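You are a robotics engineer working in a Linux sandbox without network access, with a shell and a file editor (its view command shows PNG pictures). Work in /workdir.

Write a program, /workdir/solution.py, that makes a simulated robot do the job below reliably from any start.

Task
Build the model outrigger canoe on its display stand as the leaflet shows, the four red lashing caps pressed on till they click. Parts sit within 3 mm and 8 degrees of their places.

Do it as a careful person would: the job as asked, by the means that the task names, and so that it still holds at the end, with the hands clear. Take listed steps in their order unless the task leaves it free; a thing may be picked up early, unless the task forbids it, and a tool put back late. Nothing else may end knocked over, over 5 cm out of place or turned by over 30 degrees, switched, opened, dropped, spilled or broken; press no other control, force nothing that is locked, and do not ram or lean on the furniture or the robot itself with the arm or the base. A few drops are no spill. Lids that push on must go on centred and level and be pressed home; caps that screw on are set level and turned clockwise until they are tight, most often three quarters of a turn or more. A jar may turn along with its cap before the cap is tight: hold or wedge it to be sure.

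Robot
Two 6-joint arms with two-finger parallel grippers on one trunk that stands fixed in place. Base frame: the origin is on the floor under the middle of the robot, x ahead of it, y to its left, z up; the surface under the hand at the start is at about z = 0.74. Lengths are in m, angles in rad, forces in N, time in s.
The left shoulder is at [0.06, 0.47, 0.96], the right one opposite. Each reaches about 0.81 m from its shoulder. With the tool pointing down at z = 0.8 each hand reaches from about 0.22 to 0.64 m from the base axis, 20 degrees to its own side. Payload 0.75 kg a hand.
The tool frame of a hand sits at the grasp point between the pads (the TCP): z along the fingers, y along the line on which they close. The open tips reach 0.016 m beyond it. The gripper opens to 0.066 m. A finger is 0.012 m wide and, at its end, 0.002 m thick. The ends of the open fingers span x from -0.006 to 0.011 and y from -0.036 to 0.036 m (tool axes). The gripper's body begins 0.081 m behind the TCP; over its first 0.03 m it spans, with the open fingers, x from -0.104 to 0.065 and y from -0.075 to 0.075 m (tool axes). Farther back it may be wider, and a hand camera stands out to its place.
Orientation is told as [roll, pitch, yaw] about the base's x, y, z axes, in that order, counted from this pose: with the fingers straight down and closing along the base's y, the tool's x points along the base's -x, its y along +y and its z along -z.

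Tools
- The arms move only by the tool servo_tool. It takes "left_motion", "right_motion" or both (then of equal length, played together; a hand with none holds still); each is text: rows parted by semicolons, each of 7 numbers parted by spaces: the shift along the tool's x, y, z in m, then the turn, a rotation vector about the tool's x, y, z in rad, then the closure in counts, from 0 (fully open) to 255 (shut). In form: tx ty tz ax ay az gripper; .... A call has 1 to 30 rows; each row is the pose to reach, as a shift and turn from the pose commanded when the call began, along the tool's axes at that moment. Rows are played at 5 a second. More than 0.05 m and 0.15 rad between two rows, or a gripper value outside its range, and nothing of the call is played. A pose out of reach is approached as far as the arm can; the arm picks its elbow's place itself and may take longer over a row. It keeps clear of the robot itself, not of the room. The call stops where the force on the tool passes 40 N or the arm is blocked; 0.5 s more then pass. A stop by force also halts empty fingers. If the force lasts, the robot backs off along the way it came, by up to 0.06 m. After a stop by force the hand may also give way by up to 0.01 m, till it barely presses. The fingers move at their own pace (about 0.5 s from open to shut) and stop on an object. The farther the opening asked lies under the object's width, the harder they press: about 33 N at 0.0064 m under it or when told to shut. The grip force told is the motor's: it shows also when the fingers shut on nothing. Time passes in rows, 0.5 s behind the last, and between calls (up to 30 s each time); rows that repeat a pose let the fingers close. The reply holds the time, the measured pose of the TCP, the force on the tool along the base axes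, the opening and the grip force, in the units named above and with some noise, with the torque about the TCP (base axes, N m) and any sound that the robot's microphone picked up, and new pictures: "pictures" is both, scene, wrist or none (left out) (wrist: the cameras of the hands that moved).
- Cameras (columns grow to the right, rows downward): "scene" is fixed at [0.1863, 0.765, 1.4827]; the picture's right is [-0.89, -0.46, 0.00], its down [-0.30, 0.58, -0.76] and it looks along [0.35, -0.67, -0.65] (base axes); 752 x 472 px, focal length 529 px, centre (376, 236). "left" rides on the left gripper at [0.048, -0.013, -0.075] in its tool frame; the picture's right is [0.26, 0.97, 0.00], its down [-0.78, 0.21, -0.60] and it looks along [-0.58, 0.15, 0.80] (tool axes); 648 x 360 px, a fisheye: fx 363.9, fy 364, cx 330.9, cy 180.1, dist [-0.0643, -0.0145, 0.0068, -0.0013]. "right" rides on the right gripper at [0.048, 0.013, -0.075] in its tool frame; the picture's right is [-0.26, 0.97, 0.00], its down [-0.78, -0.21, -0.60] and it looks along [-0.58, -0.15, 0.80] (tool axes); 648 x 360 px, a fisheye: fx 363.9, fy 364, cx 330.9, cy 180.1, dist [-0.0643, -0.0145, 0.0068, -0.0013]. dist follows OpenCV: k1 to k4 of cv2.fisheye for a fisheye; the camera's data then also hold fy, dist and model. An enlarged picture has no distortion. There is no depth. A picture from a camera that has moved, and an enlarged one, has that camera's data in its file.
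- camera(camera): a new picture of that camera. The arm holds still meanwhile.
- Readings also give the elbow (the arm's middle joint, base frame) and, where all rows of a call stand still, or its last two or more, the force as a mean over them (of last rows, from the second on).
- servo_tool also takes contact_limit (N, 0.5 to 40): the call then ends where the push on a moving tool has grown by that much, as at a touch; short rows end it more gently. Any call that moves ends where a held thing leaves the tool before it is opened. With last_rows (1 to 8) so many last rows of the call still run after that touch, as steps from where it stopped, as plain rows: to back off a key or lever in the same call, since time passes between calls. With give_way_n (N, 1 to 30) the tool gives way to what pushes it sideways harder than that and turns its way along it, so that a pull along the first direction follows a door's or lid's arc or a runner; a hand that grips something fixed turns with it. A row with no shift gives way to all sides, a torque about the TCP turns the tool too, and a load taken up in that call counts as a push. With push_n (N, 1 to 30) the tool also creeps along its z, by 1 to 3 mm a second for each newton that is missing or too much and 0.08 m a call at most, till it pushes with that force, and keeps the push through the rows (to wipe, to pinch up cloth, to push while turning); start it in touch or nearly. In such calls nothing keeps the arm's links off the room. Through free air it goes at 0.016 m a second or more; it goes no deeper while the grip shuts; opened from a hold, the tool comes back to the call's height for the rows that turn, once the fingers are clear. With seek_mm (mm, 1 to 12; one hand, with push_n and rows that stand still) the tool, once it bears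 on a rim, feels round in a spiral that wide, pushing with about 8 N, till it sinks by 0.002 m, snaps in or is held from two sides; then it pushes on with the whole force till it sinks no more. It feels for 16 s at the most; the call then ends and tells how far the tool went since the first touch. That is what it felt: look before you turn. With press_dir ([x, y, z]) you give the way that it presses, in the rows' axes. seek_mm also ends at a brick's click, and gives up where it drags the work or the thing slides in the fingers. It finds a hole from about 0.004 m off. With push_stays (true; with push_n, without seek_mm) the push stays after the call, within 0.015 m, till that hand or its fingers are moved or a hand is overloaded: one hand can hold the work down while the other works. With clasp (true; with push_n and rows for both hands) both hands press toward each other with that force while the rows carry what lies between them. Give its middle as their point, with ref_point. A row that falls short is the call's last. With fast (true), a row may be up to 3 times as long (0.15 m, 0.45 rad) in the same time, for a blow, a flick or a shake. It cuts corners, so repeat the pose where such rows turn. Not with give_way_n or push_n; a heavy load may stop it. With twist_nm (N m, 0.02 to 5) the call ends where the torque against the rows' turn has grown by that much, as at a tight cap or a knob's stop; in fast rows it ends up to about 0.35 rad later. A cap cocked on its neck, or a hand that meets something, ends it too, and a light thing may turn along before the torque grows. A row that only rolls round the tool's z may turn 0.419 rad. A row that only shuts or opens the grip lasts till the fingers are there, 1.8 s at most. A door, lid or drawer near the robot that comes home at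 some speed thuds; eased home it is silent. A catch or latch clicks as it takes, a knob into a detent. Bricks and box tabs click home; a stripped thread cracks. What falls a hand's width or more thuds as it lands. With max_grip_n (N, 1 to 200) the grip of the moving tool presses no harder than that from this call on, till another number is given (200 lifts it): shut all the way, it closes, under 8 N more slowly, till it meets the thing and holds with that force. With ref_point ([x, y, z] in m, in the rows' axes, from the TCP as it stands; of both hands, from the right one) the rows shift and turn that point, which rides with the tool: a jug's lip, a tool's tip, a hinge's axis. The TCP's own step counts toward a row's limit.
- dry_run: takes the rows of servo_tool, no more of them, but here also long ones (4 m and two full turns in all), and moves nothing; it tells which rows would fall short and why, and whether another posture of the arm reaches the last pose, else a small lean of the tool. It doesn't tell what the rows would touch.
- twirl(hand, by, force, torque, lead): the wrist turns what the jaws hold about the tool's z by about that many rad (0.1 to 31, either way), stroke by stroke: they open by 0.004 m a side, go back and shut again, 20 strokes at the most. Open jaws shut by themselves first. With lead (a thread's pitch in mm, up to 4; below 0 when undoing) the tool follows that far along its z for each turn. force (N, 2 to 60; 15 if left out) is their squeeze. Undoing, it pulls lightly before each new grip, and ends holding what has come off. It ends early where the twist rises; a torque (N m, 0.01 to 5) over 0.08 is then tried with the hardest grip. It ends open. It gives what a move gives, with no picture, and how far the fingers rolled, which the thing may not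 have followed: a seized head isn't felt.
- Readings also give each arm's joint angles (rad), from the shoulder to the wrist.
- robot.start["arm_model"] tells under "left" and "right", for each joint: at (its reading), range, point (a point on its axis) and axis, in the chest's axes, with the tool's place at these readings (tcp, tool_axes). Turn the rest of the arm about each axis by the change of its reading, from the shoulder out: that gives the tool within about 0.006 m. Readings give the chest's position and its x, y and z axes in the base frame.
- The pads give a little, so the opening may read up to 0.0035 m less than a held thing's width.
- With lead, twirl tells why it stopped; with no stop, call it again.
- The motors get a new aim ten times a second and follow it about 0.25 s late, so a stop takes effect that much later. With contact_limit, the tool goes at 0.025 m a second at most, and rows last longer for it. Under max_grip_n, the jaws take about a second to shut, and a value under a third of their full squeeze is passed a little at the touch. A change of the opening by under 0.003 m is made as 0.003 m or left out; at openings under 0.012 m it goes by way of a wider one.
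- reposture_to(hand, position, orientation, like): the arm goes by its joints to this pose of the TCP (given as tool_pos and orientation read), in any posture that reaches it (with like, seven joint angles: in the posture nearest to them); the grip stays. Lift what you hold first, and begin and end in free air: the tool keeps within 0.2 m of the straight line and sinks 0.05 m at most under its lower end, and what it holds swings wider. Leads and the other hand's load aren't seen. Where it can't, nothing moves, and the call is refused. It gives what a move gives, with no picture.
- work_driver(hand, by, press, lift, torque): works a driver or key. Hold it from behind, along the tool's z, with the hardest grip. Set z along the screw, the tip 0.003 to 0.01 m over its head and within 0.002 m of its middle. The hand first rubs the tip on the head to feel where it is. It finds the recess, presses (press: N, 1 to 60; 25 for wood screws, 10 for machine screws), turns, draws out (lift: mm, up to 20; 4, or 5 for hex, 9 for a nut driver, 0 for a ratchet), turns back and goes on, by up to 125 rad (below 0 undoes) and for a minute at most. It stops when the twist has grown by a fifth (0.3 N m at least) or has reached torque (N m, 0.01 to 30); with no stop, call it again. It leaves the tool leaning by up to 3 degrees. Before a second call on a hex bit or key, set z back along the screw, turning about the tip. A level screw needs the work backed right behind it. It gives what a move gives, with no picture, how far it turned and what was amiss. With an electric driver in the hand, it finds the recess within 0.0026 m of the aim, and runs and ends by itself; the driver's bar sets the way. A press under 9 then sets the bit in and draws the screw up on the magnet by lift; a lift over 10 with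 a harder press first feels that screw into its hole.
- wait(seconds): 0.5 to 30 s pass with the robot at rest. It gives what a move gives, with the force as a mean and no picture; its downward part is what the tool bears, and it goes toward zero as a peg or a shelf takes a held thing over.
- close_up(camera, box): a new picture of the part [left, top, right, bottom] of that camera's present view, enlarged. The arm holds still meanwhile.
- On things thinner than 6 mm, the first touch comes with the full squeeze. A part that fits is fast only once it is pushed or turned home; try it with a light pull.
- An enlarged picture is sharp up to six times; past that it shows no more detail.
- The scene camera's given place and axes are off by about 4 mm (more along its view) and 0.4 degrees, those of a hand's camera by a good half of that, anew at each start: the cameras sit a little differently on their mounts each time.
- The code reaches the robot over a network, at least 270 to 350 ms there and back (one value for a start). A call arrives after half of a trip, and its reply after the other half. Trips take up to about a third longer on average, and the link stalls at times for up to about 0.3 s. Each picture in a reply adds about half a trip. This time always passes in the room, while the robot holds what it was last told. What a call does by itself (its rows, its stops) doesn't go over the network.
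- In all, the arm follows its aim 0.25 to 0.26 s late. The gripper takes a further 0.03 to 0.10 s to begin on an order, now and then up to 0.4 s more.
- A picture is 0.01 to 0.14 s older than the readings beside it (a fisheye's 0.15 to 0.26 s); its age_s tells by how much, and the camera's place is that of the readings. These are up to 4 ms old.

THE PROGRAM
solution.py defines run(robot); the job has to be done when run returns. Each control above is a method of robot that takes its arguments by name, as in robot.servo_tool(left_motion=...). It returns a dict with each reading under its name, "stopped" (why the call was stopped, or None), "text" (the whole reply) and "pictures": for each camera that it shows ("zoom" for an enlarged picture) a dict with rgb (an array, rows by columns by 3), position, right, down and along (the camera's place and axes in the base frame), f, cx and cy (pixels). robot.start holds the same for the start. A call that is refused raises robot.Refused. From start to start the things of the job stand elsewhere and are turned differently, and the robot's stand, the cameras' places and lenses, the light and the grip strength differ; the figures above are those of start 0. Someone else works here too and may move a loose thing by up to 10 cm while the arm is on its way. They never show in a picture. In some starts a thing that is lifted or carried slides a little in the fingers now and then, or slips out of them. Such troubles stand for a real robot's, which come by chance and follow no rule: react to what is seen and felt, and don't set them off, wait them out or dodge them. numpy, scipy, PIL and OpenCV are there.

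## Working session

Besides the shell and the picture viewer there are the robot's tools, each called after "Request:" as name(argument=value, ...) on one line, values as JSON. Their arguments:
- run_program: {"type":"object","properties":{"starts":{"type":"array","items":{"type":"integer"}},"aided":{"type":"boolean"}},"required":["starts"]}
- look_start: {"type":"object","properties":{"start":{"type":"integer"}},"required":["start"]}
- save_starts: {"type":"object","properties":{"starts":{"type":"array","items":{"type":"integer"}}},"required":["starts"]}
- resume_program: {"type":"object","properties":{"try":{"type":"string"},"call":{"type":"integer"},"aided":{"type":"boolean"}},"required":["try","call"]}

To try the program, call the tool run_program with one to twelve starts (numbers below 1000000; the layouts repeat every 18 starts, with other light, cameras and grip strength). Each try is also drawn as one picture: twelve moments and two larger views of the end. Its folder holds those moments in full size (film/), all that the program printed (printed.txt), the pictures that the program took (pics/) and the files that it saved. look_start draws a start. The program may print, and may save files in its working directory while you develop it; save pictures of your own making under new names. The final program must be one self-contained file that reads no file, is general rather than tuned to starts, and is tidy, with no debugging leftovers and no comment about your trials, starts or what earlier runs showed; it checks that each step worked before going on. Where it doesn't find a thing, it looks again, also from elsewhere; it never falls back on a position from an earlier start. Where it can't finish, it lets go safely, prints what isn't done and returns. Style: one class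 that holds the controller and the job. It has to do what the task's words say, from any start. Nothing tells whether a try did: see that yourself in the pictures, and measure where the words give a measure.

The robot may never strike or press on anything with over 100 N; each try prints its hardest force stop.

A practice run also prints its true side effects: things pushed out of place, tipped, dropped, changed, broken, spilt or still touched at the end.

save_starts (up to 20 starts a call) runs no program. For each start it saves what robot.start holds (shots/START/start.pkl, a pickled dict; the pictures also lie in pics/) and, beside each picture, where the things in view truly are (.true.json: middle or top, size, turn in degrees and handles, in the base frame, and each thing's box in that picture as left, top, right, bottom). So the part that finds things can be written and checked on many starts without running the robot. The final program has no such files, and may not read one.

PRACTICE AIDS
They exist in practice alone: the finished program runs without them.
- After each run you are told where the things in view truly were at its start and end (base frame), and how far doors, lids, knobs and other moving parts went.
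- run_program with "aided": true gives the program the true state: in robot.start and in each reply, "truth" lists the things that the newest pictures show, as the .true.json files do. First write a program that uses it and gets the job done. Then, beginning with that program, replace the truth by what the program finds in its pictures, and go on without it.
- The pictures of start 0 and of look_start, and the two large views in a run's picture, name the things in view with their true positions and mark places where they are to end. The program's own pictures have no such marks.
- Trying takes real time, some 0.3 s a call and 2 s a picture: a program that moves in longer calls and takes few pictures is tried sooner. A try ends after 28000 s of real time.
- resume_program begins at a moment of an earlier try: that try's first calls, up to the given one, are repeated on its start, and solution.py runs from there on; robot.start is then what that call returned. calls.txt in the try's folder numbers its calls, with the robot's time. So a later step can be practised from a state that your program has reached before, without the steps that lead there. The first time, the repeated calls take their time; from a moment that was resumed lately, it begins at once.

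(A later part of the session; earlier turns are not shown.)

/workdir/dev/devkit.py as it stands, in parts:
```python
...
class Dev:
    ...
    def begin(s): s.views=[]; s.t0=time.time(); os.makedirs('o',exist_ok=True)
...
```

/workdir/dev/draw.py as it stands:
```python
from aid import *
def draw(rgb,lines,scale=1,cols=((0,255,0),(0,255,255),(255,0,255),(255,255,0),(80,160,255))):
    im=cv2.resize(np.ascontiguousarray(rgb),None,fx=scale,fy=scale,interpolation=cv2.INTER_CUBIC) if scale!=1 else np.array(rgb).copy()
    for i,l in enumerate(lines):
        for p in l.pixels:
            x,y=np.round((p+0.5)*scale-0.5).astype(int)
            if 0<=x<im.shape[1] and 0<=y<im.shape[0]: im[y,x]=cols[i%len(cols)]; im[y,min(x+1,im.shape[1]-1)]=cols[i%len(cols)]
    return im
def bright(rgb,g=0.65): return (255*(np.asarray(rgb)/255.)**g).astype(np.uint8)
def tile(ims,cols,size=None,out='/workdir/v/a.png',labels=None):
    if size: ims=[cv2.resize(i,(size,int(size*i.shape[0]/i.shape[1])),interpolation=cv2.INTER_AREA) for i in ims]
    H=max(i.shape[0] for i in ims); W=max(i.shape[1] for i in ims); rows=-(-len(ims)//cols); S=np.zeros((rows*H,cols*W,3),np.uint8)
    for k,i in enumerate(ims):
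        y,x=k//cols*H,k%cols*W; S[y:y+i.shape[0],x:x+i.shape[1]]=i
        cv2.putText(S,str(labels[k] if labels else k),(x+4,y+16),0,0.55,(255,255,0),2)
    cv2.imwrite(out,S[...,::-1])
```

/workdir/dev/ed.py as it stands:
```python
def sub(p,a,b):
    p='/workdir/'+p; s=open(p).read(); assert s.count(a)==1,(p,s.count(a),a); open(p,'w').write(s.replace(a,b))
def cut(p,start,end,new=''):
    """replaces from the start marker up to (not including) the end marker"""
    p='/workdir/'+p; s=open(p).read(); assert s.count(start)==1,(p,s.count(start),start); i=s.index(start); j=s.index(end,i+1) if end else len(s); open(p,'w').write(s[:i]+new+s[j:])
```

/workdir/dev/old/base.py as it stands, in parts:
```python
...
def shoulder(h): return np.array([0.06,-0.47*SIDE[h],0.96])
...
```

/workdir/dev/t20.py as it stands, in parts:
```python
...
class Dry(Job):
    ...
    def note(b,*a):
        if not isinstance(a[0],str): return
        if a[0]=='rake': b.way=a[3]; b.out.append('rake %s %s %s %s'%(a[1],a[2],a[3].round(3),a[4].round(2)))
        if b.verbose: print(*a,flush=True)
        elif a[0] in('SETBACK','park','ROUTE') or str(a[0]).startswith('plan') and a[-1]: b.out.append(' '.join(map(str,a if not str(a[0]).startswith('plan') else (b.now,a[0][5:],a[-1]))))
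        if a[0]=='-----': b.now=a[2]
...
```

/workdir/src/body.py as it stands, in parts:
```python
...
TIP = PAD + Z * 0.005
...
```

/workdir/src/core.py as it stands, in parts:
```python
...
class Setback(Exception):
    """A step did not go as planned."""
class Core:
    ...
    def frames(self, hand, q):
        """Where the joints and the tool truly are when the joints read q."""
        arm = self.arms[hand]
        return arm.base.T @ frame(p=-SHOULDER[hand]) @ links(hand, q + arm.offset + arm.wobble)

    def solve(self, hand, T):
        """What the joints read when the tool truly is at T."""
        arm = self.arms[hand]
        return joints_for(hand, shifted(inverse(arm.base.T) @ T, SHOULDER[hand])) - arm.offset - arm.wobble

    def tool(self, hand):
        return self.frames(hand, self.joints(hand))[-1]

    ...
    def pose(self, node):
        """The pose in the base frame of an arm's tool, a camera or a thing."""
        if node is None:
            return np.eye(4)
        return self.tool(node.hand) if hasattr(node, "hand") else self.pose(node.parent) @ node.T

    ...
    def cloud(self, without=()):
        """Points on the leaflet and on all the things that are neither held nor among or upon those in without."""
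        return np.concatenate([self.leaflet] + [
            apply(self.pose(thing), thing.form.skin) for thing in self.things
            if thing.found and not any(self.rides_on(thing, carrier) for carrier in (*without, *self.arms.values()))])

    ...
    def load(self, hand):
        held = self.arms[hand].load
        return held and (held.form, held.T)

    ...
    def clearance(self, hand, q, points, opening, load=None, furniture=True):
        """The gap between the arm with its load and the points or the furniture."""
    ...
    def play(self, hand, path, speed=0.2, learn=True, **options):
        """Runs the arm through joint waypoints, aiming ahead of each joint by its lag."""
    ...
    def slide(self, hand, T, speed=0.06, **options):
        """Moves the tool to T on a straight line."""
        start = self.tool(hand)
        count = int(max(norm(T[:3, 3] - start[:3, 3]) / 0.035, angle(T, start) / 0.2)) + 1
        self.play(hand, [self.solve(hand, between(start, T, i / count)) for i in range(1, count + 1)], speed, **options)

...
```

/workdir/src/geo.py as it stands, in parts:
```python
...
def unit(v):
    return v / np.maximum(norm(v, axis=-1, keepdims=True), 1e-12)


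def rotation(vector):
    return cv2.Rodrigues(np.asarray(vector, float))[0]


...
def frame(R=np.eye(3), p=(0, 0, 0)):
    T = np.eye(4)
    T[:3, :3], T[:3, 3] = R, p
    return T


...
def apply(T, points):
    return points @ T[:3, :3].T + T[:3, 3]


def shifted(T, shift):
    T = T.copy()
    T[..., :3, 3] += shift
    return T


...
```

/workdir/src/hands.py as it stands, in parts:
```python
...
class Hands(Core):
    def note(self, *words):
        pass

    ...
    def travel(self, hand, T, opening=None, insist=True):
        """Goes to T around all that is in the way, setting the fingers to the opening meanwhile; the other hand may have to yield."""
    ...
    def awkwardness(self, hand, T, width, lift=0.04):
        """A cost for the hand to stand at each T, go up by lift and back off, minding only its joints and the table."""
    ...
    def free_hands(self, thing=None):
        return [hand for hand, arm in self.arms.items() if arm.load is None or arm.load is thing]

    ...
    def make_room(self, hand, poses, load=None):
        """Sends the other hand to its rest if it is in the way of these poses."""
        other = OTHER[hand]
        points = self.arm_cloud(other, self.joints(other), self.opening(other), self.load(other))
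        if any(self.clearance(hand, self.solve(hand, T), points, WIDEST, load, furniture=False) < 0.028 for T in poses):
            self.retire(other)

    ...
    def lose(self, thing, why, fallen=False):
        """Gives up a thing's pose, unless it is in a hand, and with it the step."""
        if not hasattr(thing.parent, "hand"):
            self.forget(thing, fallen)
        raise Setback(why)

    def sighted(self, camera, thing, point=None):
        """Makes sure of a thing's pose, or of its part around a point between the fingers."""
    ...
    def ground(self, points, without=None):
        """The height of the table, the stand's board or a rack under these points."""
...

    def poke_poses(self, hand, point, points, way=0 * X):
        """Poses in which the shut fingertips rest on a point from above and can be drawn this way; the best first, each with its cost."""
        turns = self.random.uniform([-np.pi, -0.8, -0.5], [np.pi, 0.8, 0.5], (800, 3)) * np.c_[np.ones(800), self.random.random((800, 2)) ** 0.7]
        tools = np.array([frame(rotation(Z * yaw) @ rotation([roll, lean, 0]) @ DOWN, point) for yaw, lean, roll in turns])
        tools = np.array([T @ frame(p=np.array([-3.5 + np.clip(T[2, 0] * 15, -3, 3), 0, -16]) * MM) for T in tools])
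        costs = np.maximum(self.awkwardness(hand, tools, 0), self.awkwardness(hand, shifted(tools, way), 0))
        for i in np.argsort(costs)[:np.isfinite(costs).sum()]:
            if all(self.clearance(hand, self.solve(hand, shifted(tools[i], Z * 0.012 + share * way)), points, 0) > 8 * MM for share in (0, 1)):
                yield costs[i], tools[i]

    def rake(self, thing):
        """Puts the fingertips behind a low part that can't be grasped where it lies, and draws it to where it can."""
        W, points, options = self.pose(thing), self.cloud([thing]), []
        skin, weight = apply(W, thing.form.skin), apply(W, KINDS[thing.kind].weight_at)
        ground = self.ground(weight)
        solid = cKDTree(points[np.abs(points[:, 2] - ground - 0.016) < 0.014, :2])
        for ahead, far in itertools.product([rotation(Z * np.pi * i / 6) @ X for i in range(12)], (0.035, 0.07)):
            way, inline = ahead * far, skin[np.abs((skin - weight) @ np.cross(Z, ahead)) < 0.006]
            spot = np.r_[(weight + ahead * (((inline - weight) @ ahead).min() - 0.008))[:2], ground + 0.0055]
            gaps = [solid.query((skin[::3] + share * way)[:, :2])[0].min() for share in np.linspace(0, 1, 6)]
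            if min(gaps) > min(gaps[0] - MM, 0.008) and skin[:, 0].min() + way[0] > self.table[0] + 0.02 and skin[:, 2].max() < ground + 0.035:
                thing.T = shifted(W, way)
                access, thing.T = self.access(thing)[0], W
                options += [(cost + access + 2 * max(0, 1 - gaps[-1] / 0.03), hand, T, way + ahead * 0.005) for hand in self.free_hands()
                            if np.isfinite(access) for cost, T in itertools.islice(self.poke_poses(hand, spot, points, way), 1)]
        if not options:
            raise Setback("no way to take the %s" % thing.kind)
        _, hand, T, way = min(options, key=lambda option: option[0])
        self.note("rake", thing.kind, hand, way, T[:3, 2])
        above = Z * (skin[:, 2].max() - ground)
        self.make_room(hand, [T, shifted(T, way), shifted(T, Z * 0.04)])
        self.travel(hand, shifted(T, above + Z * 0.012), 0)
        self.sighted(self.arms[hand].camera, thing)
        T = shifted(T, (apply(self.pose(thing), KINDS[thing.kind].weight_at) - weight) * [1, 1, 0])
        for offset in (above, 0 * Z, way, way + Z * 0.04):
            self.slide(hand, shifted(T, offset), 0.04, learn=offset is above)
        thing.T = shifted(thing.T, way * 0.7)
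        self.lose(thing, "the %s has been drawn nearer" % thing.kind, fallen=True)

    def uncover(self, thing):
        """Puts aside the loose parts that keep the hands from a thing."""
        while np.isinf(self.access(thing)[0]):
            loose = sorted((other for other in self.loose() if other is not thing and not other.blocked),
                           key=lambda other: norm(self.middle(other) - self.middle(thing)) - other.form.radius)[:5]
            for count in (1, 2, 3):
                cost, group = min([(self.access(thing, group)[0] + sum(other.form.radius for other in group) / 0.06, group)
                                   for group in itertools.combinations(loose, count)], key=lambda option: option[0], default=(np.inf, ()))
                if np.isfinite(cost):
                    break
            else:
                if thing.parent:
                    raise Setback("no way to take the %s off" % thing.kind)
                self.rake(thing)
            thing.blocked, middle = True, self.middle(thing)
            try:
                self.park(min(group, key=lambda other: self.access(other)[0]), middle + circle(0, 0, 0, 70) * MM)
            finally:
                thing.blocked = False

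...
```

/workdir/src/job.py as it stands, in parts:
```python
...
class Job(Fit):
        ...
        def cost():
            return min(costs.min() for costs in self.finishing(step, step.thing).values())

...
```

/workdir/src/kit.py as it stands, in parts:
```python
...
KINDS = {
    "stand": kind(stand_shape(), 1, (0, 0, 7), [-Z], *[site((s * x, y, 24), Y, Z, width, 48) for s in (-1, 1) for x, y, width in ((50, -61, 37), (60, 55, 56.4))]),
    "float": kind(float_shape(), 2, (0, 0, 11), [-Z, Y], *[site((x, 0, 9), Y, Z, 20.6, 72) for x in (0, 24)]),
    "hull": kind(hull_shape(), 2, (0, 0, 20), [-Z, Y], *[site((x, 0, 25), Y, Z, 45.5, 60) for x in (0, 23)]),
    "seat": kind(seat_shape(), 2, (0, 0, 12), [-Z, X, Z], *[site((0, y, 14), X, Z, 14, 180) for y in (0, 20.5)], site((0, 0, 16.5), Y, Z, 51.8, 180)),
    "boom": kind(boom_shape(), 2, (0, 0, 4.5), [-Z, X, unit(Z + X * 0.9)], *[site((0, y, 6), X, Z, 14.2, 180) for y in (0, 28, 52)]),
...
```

```bash
cd /workdir; export PYTHONPATH=$PYTHONPATH:/workdir/dev; python - <<'E'
from ed import *
cut('src/hands.py','    def rake(self, thing):','    def uncover(self, thing):','''    def scratch(self, hand, thing):
        """Joint waypoints in which an arm, its elbow still, draws the shut fingertips in from behind a part, or from as far out as it reaches."""
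        skin, weight = (apply(self.pose(thing), points) for points in (thing.form.skin, KINDS[thing.kind].weight_at))
        out, path = unit((weight - SHOULDER[hand]) * [1, 1, 0]), []
        beyond = ((skin - weight) @ out)[np.abs((skin - weight) @ np.cross(Z, out)) < 0.008].max(initial=0) + 0.01
        spots = np.r_[weight[:2], self.ground(weight) - 2 * MM] + np.outer(beyond - np.arange(0, 0.2, 0.004), out)
        for lean in np.linspace(0.85, 0.45, 6):
            R = rotation(Z * math.atan2(out[1], out[0])) @ rotation(Y * -lean) @ DOWN
            joints = self.solve(hand, np.array([frame(R, spot - R @ (TIP + X * 0.0055)) for spot in spots]))
            elbow = path[0][2] if path else max(joints[0, 2], JOINT_RANGE[0, 2] + 0.03)
            path.append(np.array([np.interp(elbow, joints[:, 2], column) for column in joints.T]))
        return path

    def rake(self, thing):
        """Draws a low part that can't be grasped where it lies toward a shoulder."""
        W, points, options = self.pose(thing), self.cloud([thing]), []
        skin = apply(W, thing.form.skin)
        above = Z * (np.ptp(skin[:, 2]) + 0.014)
        solid = cKDTree(points[np.abs(points[:, 2] - skin[:, 2].min() - 0.016) < 0.014, :2])
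        for hand in self.free_hands():
            tools = [self.frames(hand, q)[-1] for q in self.scratch(hand, thing)]
            first, last = apply(tools[0], TIP), apply(tools[-1], TIP)
            way = (last - first) * [0.8, 0.8, 0]
            gaps = [solid.query((skin[::3] + share * way)[:, :2])[0].min() for share in np.linspace(0, 1, 6)]
            clear = min(self.clearance(hand, self.solve(hand, shifted(T, Z * 0.014)), points, 0) for T in tools) > 6 * MM
            if clear and min(gaps) > min(gaps[0] - MM, 0.004) and ((skin - first) @ unit(way)).max() > 0.006 and above[2] < 0.05:
                options.append((((skin - first) @ unit(way)).mean(), hand, tools, way))
        if not options:
            raise Setback("no way to take the %s" % thing.kind)
        _, hand, tools, way = max(options, key=lambda option: option[0])
        self.note("rake", thing.kind, hand, way, tools[0][:3, 3], _)
        self.make_room(hand, [tools[0], tools[-1], shifted(tools[0], Z * 0.04)])
        self.travel(hand, shifted(tools[0], above), 0)
        self.sighted(self.arms[hand].camera, thing)
        path = self.scratch(hand, thing)
        self.play(hand, path[:1], 0.04, learn=False)
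        self.play(hand, path[1:], 0.04, learn=False)
        self.slide(hand, shifted(self.tool(hand), above + Z * 0.02))
        thing.T = shifted(thing.T, way * 0.7)
        self.lose(thing, "the %s has been drawn nearer" % thing.kind, fallen=True)

''')
sub('src/hands.py','''    def poke_poses(self, hand, point, points, way=0 * X):
        """Poses in which the shut fingertips rest on a point from above and can be drawn this way; the best first, each with its cost."""''','''    def poke_poses(self, hand, point, points):
        """Poses in which the shut fingertips rest on a point from above; the best first, each with its cost."""''')
sub('src/hands.py','costs = np.maximum(self.awkwardness(hand, tools, 0), self.awkwardness(hand, shifted(tools, way), 0))','costs = self.awkwardness(hand, tools, 0)')
sub('src/hands.py','if all(self.clearance(hand, self.solve(hand, shifted(tools[i], Z * 0.012 + share * way)), points, 0) > 8 * MM for share in (0, 1)):','if self.clearance(hand, self.solve(hand, shifted(tools[i], Z * 0.012)), points, 0) > 8 * MM:')
E
cat /tmp/t20a.txt /tmp/t20b.txt; grep -n "def resume" -A22 dev/devkit.py; grep -n "def unsnap\|def snap" -A10 dev/devkit.py | head -50; grep -n "attempts\|failures\|propped" src/kit.py src/core.py
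```

```text
2 57s sim 1153 [385.  29.] -90 undone 0 seat 2.78 R|boom 2.92 H|park small_sail|park large_sail|drum 2.96 H|drum 2.48 H|prow 5.91 H|prow 3.62 H|stern 3.55 H|blind paddle|large_sail 4.06 H|small_sail 5.57 H|small_sail 3.39 H
9 65s sim 1245 [438.  50.] -90 undone 0 park cap|park seat|seat 7.32 R|seat 5.55 H|seat 2.91 R|boom 4.12 H|askew boom 0.9|tiki 3.85 R|prow 6.66 H|prow 4.01 H|stern 3.44 H|blind paddle|large_sail 6.36 H|large_sail 3.95 H|small_sail 5.90 H|blind small_sail
10 52s sim 1027 [385.  18.] -90 undone 0 park cap|boom 2.89 H|prow 6.17 H|prow 3.64 H|stern 3.61 H|blind paddle|small_sail 3.97 H
36:def resume(cls,robot,run,name):
37-    import glob
38-    b=cls.__new__(cls); b.robot=Tap(robot); b.unsnap(glob.glob('/workdir/runs/%s*/snap_%s_*.pkl'%(run,name))[-1]); return b
39-if __name__=='__main__': sheet(sys.argv[1],eval(sys.argv[2]),*map(int,sys.argv[3:]))
21:    def snap(s,name):
22-        d={k:v for k,v in vars(s).items() if k not in('robot','views')}; d['reading']={k:v for k,v in s.reading.items() if k!='pictures'}
23-        forms={id(v.form):k for k,v in KINDS.items()}
24-        class P(pickle.Pickler):
25-            def persistent_id(p,o): return forms.get(id(o))
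26-        P(open('snap_%s_%d.pkl'%(name,s.robot.n),'wb')).dump(d)
27:    def unsnap(s,path):
28-        class U(pickle.Unpickler):
29-            def persistent_load(p,k): return KINDS[k].form
30-        vars(s).update(U(open(path,'rb')).load()); s.robot.n=int(path.split('_')[-1][:-4]); s.begin()
31-def sheet(run,ids,cols=4,size=480,out='/workdir/v/a.png'):
32-    import glob
33-    d=glob.glob('/workdir/runs/%s*'%run)[0]; fs=sorted(glob.glob(d+'/o/*.jpg'))
34-    fs=[f for f in fs if (ids[0]<=int(f[-8:-4])<=ids[1] if isinstance(ids,tuple) else int(f[-8:-4]) in ids)]
35-    tile([cv2.imread(f)[...,::-1] for f in fs],cols,size,out,['']*len(fs))
36-def resume(cls,robot,run,name):
37-    import glob
src/kit.py:93:        steps.append(Record(kind=name, T=placed(*place), depth=depth * MM, thing=None, done=False, clicked=False, attempts=0, failures=[],
src/core.py:65:                                     found=False, fallen=False, propped=False, blocked=False, lingers=False, glimpse=None, seen_at=None, step=None))
```

```bash
cd /workdir; export OMP_NUM_THREADS=1 OPENBLAS_NUM_THREADS=1; export PYTHONPATH=$PYTHONPATH:/workdir/dev; python - <<'E'
from ed import *
sub('dev/devkit.py',"s.robot.n=int(path.split('_')[-1][:-4]); s.begin()","""s.robot.n=int(path.split('_')[-1][:-4]); s.begin()
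        if not hasattr(s,'leaflet'):
            f=pickle.load(open('/workdir/dev/feet.pkl','rb'))[int(path.split('_start')[1].split('/')[0])%18]; s.leaflet=f[f[:,1]<0.2]
        for t in s.things: vars(t).setdefault('propped',False)
        for t in s.steps: vars(t).setdefault('attempts',0); vars(t).setdefault('failures',[])""")
E
ps aux | grep t20 | head; sleep 100; cat /tmp/t20a.txt /tmp/t20b.txt
```

```text
agent    12075  0.0  0.0   4320  2640 ?        S    13:01   0:00 grep t20
2 57s sim 1153 [385.  29.] -90 undone 0 seat 2.78 R|boom 2.92 H|park small_sail|park large_sail|drum 2.96 H|drum 2.48 H|prow 5.91 H|prow 3.62 H|stern 3.55 H|blind paddle|large_sail 4.06 H|small_sail 5.57 H|small_sail 3.39 H
3 64s sim 1266 [385.  24.] -90 undone 0 park cap|park boom|seat 5.75 H|askew seat 0.3|seat 2.20 R|boom 2.56 H|park small_sail|park large_sail|prow 3.21 H|prow 2.40 H|prow 6.57 H|prow 3.71 H|stern 3.55 H|blind paddle|large_sail 3.90 H|small_sail 6.54 H|small_sail 3.29 H
6 62s sim 1111 [385. -18.] -90 undone 0 park seat|park tiki|park small_sail|drum 2.31 H|prow 5.79 H|prow 3.59 H|stern 3.48 H|paddle 4.10 H|small_sail 6.71 H|small_sail 3.35 H
8 41s sim 1165 [396. -22.] -90 undone 0 park small_sail|park large_sail|drum 2.76 H|drum 2.66 H|prow 5.97 H|prow 3.61 H|stern 3.53 H|paddle 3.65 H|large_sail 3.94 H|small_sail 6.09 H|small_sail 3.27 H
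9 65s sim 1245 [438.  50.] -90 undone 0 park cap|park seat|seat 7.32 R|seat 5.55 H|seat 2.91 R|boom 4.12 H|askew boom 0.9|tiki 3.85 R|prow 6.66 H|prow 4.01 H|stern 3.44 H|blind paddle|large_sail 6.36 H|large_sail 3.95 H|small_sail 5.90 H|blind small_sail
10 52s sim 1027 [385.  18.] -90 undone 0 park cap|boom 2.89 H|prow 6.17 H|prow 3.64 H|stern 3.61 H|blind paddle|small_sail 3.97 H
17 59s sim 1060 [385.  59.] -90 undone 0 boom 3.14 H|park large_sail|tiki 2.20 H|prow 6.82 H|prow 3.67 H|stern 3.54 H|large_sail 3.95 H|blind small_sail
```

```bash
cd /workdir/dev; export OMP_NUM_THREADS=1 OPENBLAS_NUM_THREADS=1; export PYTHONPATH=$PYTHONPATH:/workdir/dev; sed -i "s/b.way=a\[3\]; b.out.append('rake %s %s %s %s'%(a\[1\],a\[2\],a\[3\].round(3),a\[4\].round(2)))/b.way=a[3]; b.out.append('rake %s %s %s %s %.3f'%(a[1],a[2],a[3].round(3),a[4].round(3),a[5]))/" t20.py; python t20.py 15; cat /tmp/t20b.txt | tail -1
```

```text
15 44s sim 1181 [385.   8.] -90 undone 0 seat 3.27 R|boom 3.88 H|park large_sail|drum 2.18 H|rake prow left [-0.043  0.029 -0.   ] [0.658 0.069 0.755] 0.019|SETBACK Setback('the prow has been drawn nearer')|prow 8.23 H|askew prow -0.7|prow 4.64 H|blind prow|stern 3.45 H|blind paddle|large_sail 3.92 H|small_sail 3.88 H
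5 98s sim 1240 [394.  12.] -90 undone 0 float 5.71 R|park cap|hull 4.52 R|park boom|askew boom 0.7|park seat|boom 2.68 H|ROUTE [0.069 0.875 1.234 0.597 0.547 2.184] [ 1.297  0.873  0.996 -0.635  1.019 -1.835] [np.float64(0.026157026325803585), np.float64(0.012445443494777556)] 7 7|park large_sail|prow 3.02 H|prow 8.46 H|askew prow -0.3|prow 3.85 H|stern 3.65 H|blind paddle|large_sail 3.93 H|small_sail 4.63 H
```

```bash
cd /workdir; ls runs | tail -10; ls runs/039_start33/snap_step14*; echo "039_start33 step14" > dev/resume.txt
```

```text
038_start50
038_start53
039_start21
039_start24
039_start27
039_start33
039_start34
039_start35
039_start38
039_start41
runs/039_start33/snap_step14_686.pkl
```

Request:
resume_program(try="039_start33", call=686)

```text
start 33: the program ran to its end; ended at 1969 s after 446 calls; force stops 0; side effects: none; picture: runs/040_start33/film.png
truly, at the start (base frame, m): canoe display stand middle [0.511, -0.008, 0.758], turned -91.0 degrees; canoe hull middle [0.303, -0.005, 0.769], turned 98.0 degrees; outrigger float middle [0.386, 0.0, 0.769], turned -90.0 degrees; outrigger boom middle [0.51, -0.221, 0.749], turned -88.0 degrees; outrigger boom middle [0.384, -0.52, 0.749], turned -92.0 degrees; canoe seat middle [0.653, -0.223, 0.751], turned 81.0 degrees; canoe seat middle [0.315, -0.338, 0.751], turned 176.0 degrees; canoe seat middle [0.309, -0.272, 0.751], turned 40.0 degrees; bamboo platform middle [0.579, -0.491, 0.749], turned -127.0 degrees; tiki figure middle [0.397, 0.438, 0.764], turned 91.0 degrees; little drum middle [0.676, 0.353, 0.755], turned 53.0 degrees; carved prow middle [0.655, 0.081, 0.746], turned -145.0 degrees; tall stern post middle [0.46, 0.412, 0.791], turned -90.0 degrees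; paddle middle [0.385, 0.4, 0.799], turned -90.0 degrees; paddle middle [0.385, 0.32, 0.799], turned -90.0 degrees; large beige sail middle [0.56, 0.393, 0.873], turned -90.0 degrees
truly, at the end (base frame, m): canoe display stand middle [0.392, 0.015, 0.758], turned -87.0 degrees; canoe hull middle [0.446, 0.018, 0.791], turned 92.0 degrees; outrigger float middle [0.33, 0.012, 0.791], turned -87.0 degrees; outrigger boom middle [0.384, 0.099, 0.811], turned 93.0 degrees; outrigger boom middle [0.392, -0.07, 0.811], turned -87.0 degrees; canoe seat middle [0.444, 0.064, 0.799], turned -88.0 degrees; canoe seat middle [0.446, 0.019, 0.799], turned 92.0 degrees; canoe seat middle [0.448, -0.028, 0.799], turned -88.0 degrees; bamboo platform middle [0.388, 0.015, 0.821], turned -87.0 degrees; tiki figure middle [0.386, 0.051, 0.845], turned -84.0 degrees; little drum middle [0.39, -0.021, 0.836], turned -24.0 degrees; carved prow middle [0.437, 0.224, 0.809], turned -88.0 degrees; tall stern post middle [0.454, -0.174, 0.833], turned -88.0 degrees; paddle middle [0.392, -0.113, 0.809], turned 93.0 degrees; paddle middle [0.381, 0.142, 0.809], turned -87.0 degrees; large beige sail middle [0.443, 0.098, 0.915], turned -88.0 degrees
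The canoe is built.
not done [] cpu 84 real 993 ['262140']
```

```bash
cd /workdir; head -30 runs/040_start33/log.txt | cut -c1-200; grep -c . runs/040_start33/log.txt; grep -n "SETBACK\|REGAIN\|ASTRAY\|!!" runs/040_start33/log.txt | cut -c1-200
```

```text
[686 1231s] ----- 15 prow
[686 1231s] rake prow left [-0.043  0.029 -0.   ] [0.659 0.068 0.755] 0.018850197926842956
[689 1242s]   sighted prow [0.743]
[692 1252s] SETBACK Setback('the prow has been drawn nearer')
[692 1252s] examine [461. 347. 767.] ['prow']
[697 1268s] examine [642.  97. 748.] ['prow']
[698 1268s]   try prow [0.807 0.73  1.   ]
[699 1268s] confirm scene prow [np.float64(0.73), np.float64(0.7)] [606. 109. 746.]
[701 1276s] recheck prow True True
[701 1276s] plan 7.97 left [-24.    0.   10.5] [-0.566 -0.809  0.159] handover
[703 1284s]   sighted prow [0.706]
[705 1286s]   sighted prow [0.734 0.808 0.782]
[707 1290s] grip prow left 14.1 13.5
[712 1301s]   REGAIN prow [0.77 0.68] [0.74 0.68] [-1.1  0.   6.5 -4.   2.3 14.3]
[714 1304s]   sighted prow [0.705 0.688 0.742]
[717 1309s] grip prow right 11.1 11.6
[721 1320s] plan 4.68 right [-52.   0.  22.] [ 0.995  0.    -0.105] handover
[725 1329s]   REGAIN prow [0.79 0.72] [0.79 0.73] [-0.2  0.3 -0.2  2.6 -4.2  9.4]
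[727 1332s]   sighted prow [0.816 0.805 0.766]
[729 1336s] grip prow left 11.1 11.6
[733 1346s] plan 2.49 left [-6.  0.  8.] [ 0.  0. -1.] None
[737 1358s]   REGAIN prow [0.76 0.65] [0.78 0.65] [  0.6  -0.7  -0.7 -15.1 -12.2   8.6]
[739 1358s]   insp [ nan 0.85] [0.63 0.83] rel [-2.7  1.  32.8  1.4  0.3 -0.1]
[742 1363s]   insp [ nan 0.85] [0.65 0.8 ] rel [-3.2  0.6 31.9  1.5  0.4 -0.2]
[746 1367s]   insp [ nan 0.86] [0.68 0.77] rel [-0.4 -0.3 18.9  0.1  0.1  0.2]
[753 1379s]   trimmed 6 [ 1.1 -0.   0.  -0.4 -0.2 -0. ] 4.9
[756 1380s]   insp [ nan 0.86] [0.72 0.74] rel [-0.4 -0.1 13.6 -0.1  0.5  0. ]
[756 1380s]   down 11.7 [-0.2 -0.3 13.5 -0.2  0.3  0.2] 13.6
[759 1383s]   insp [ nan 0.86] [0.71 0.78] rel [ 0.1  0.3  8.2 -0.2  0.1  0.1]
[759 1383s]   down 7.7 [ 0.2 -0.1  8.  -0.3 -0.   0.2] 8.2
189
4:[692 1252s] SETBACK Setback('the prow has been drawn nearer')
14:[712 1301s]   REGAIN prow [0.77 0.68] [0.74 0.68] [-1.1  0.   6.5 -4.   2.3 14.3]
18:[725 1329s]   REGAIN prow [0.79 0.72] [0.79 0.73] [-0.2  0.3 -0.2  2.6 -4.2  9.4]
22:[737 1358s]   REGAIN prow [0.76 0.65] [0.78 0.65] [  0.6  -0.7  -0.7 -15.1 -12.2   8.6]
36:[771 1394s]   REGAIN prow [0.74 0.72] [0.73 0.72] [ -1.4   1.2  -0.7  18.4 -77.6 -17.7]
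43:[785 1426s]   REGAIN stern [0.72 0.75] [0.74 0.77] [-1.1  0.2  0.7  7.  28.3  0. ]
47:[798 1453s]   REGAIN stern [0.7  0.76] [0.7  0.76] [ 2.6  0.8  0.6 -3.6 10.7 -5. ]
56:[824 1481s]   REGAIN stern [0.68 0.75] [0.7  0.74] [ 0.5  0.1  1.9 -0.3  7.5 -0.2]
65:[852 1520s]   REGAIN stern [0.65 0.73] [0.64 0.75] [ 0.8  0.4  1.  -1.8  1.8 -2.8]
81:[885 1559s]   REGAIN stern [0.75 0.81] [0.68 0.7 ] [ 0.4 -0.   1.7 -2.6 74.8  4.9]
88:[900 1598s]   REGAIN paddle [0.72 0.69] [0.74 0.7 ] [  4.2  -1.1   0.5  -6.  -31.9   8.1]
95:[925 1636s]   REGAIN paddle [0.78 0.69] [0.77 0.7 ] [-1.4 -0.8  1.4 -7.4 10.1 -3.1]
104:[950 1672s]   REGAIN paddle [0.72 0.68] [0.7  0.66] [ 0.3  0.1 -0.9  4.7 -3.8 10.3]
111:[965 1703s]   REGAIN paddle [0.71 0.82] [0.49 0.65] [ -0.7  -0.3  -0.   -5.   18.6 -15.5]
120:[985 1725s]   REGAIN paddle [0.68 0.67] [0.68 0.67] [ 0.   0.6 -1.4  7.8  2.6 -7.9]
127:[1001 1759s]   REGAIN large_sail [0.64 0.74] [0.63 0.49] [-1.9 -1.2  1.2 19.2  8.8 -2.5]
131:[1013 1788s]   REGAIN large_sail [0.53 0.68] [0.66 0.7 ] [-5.6  2.4 -2.3  5.  -4.  16.9]
144:[1041 1821s]   REGAIN large_sail [0.53 0.74] [0.57 0.62] [ 1.2  0.6  0.7 -4.  27.9 15. ]
151:[1059 1865s]   REGAIN small_sail [0.61 0.72] [0.58 0.7 ] [ 1.5  0.3  3.   4.  35.2  1.2]
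155:[1073 1897s]   REGAIN small_sail [0.56 0.77] [0.59 0.77] [  0.9   0.7  -2.7   3.8  10.7 -13.3]
166:[1101 1928s]   REGAIN small_sail [0.58 0.81] [0.59 0.81] [-0.7 -0.2 -0.5 17.8 64.7 13.9]
```

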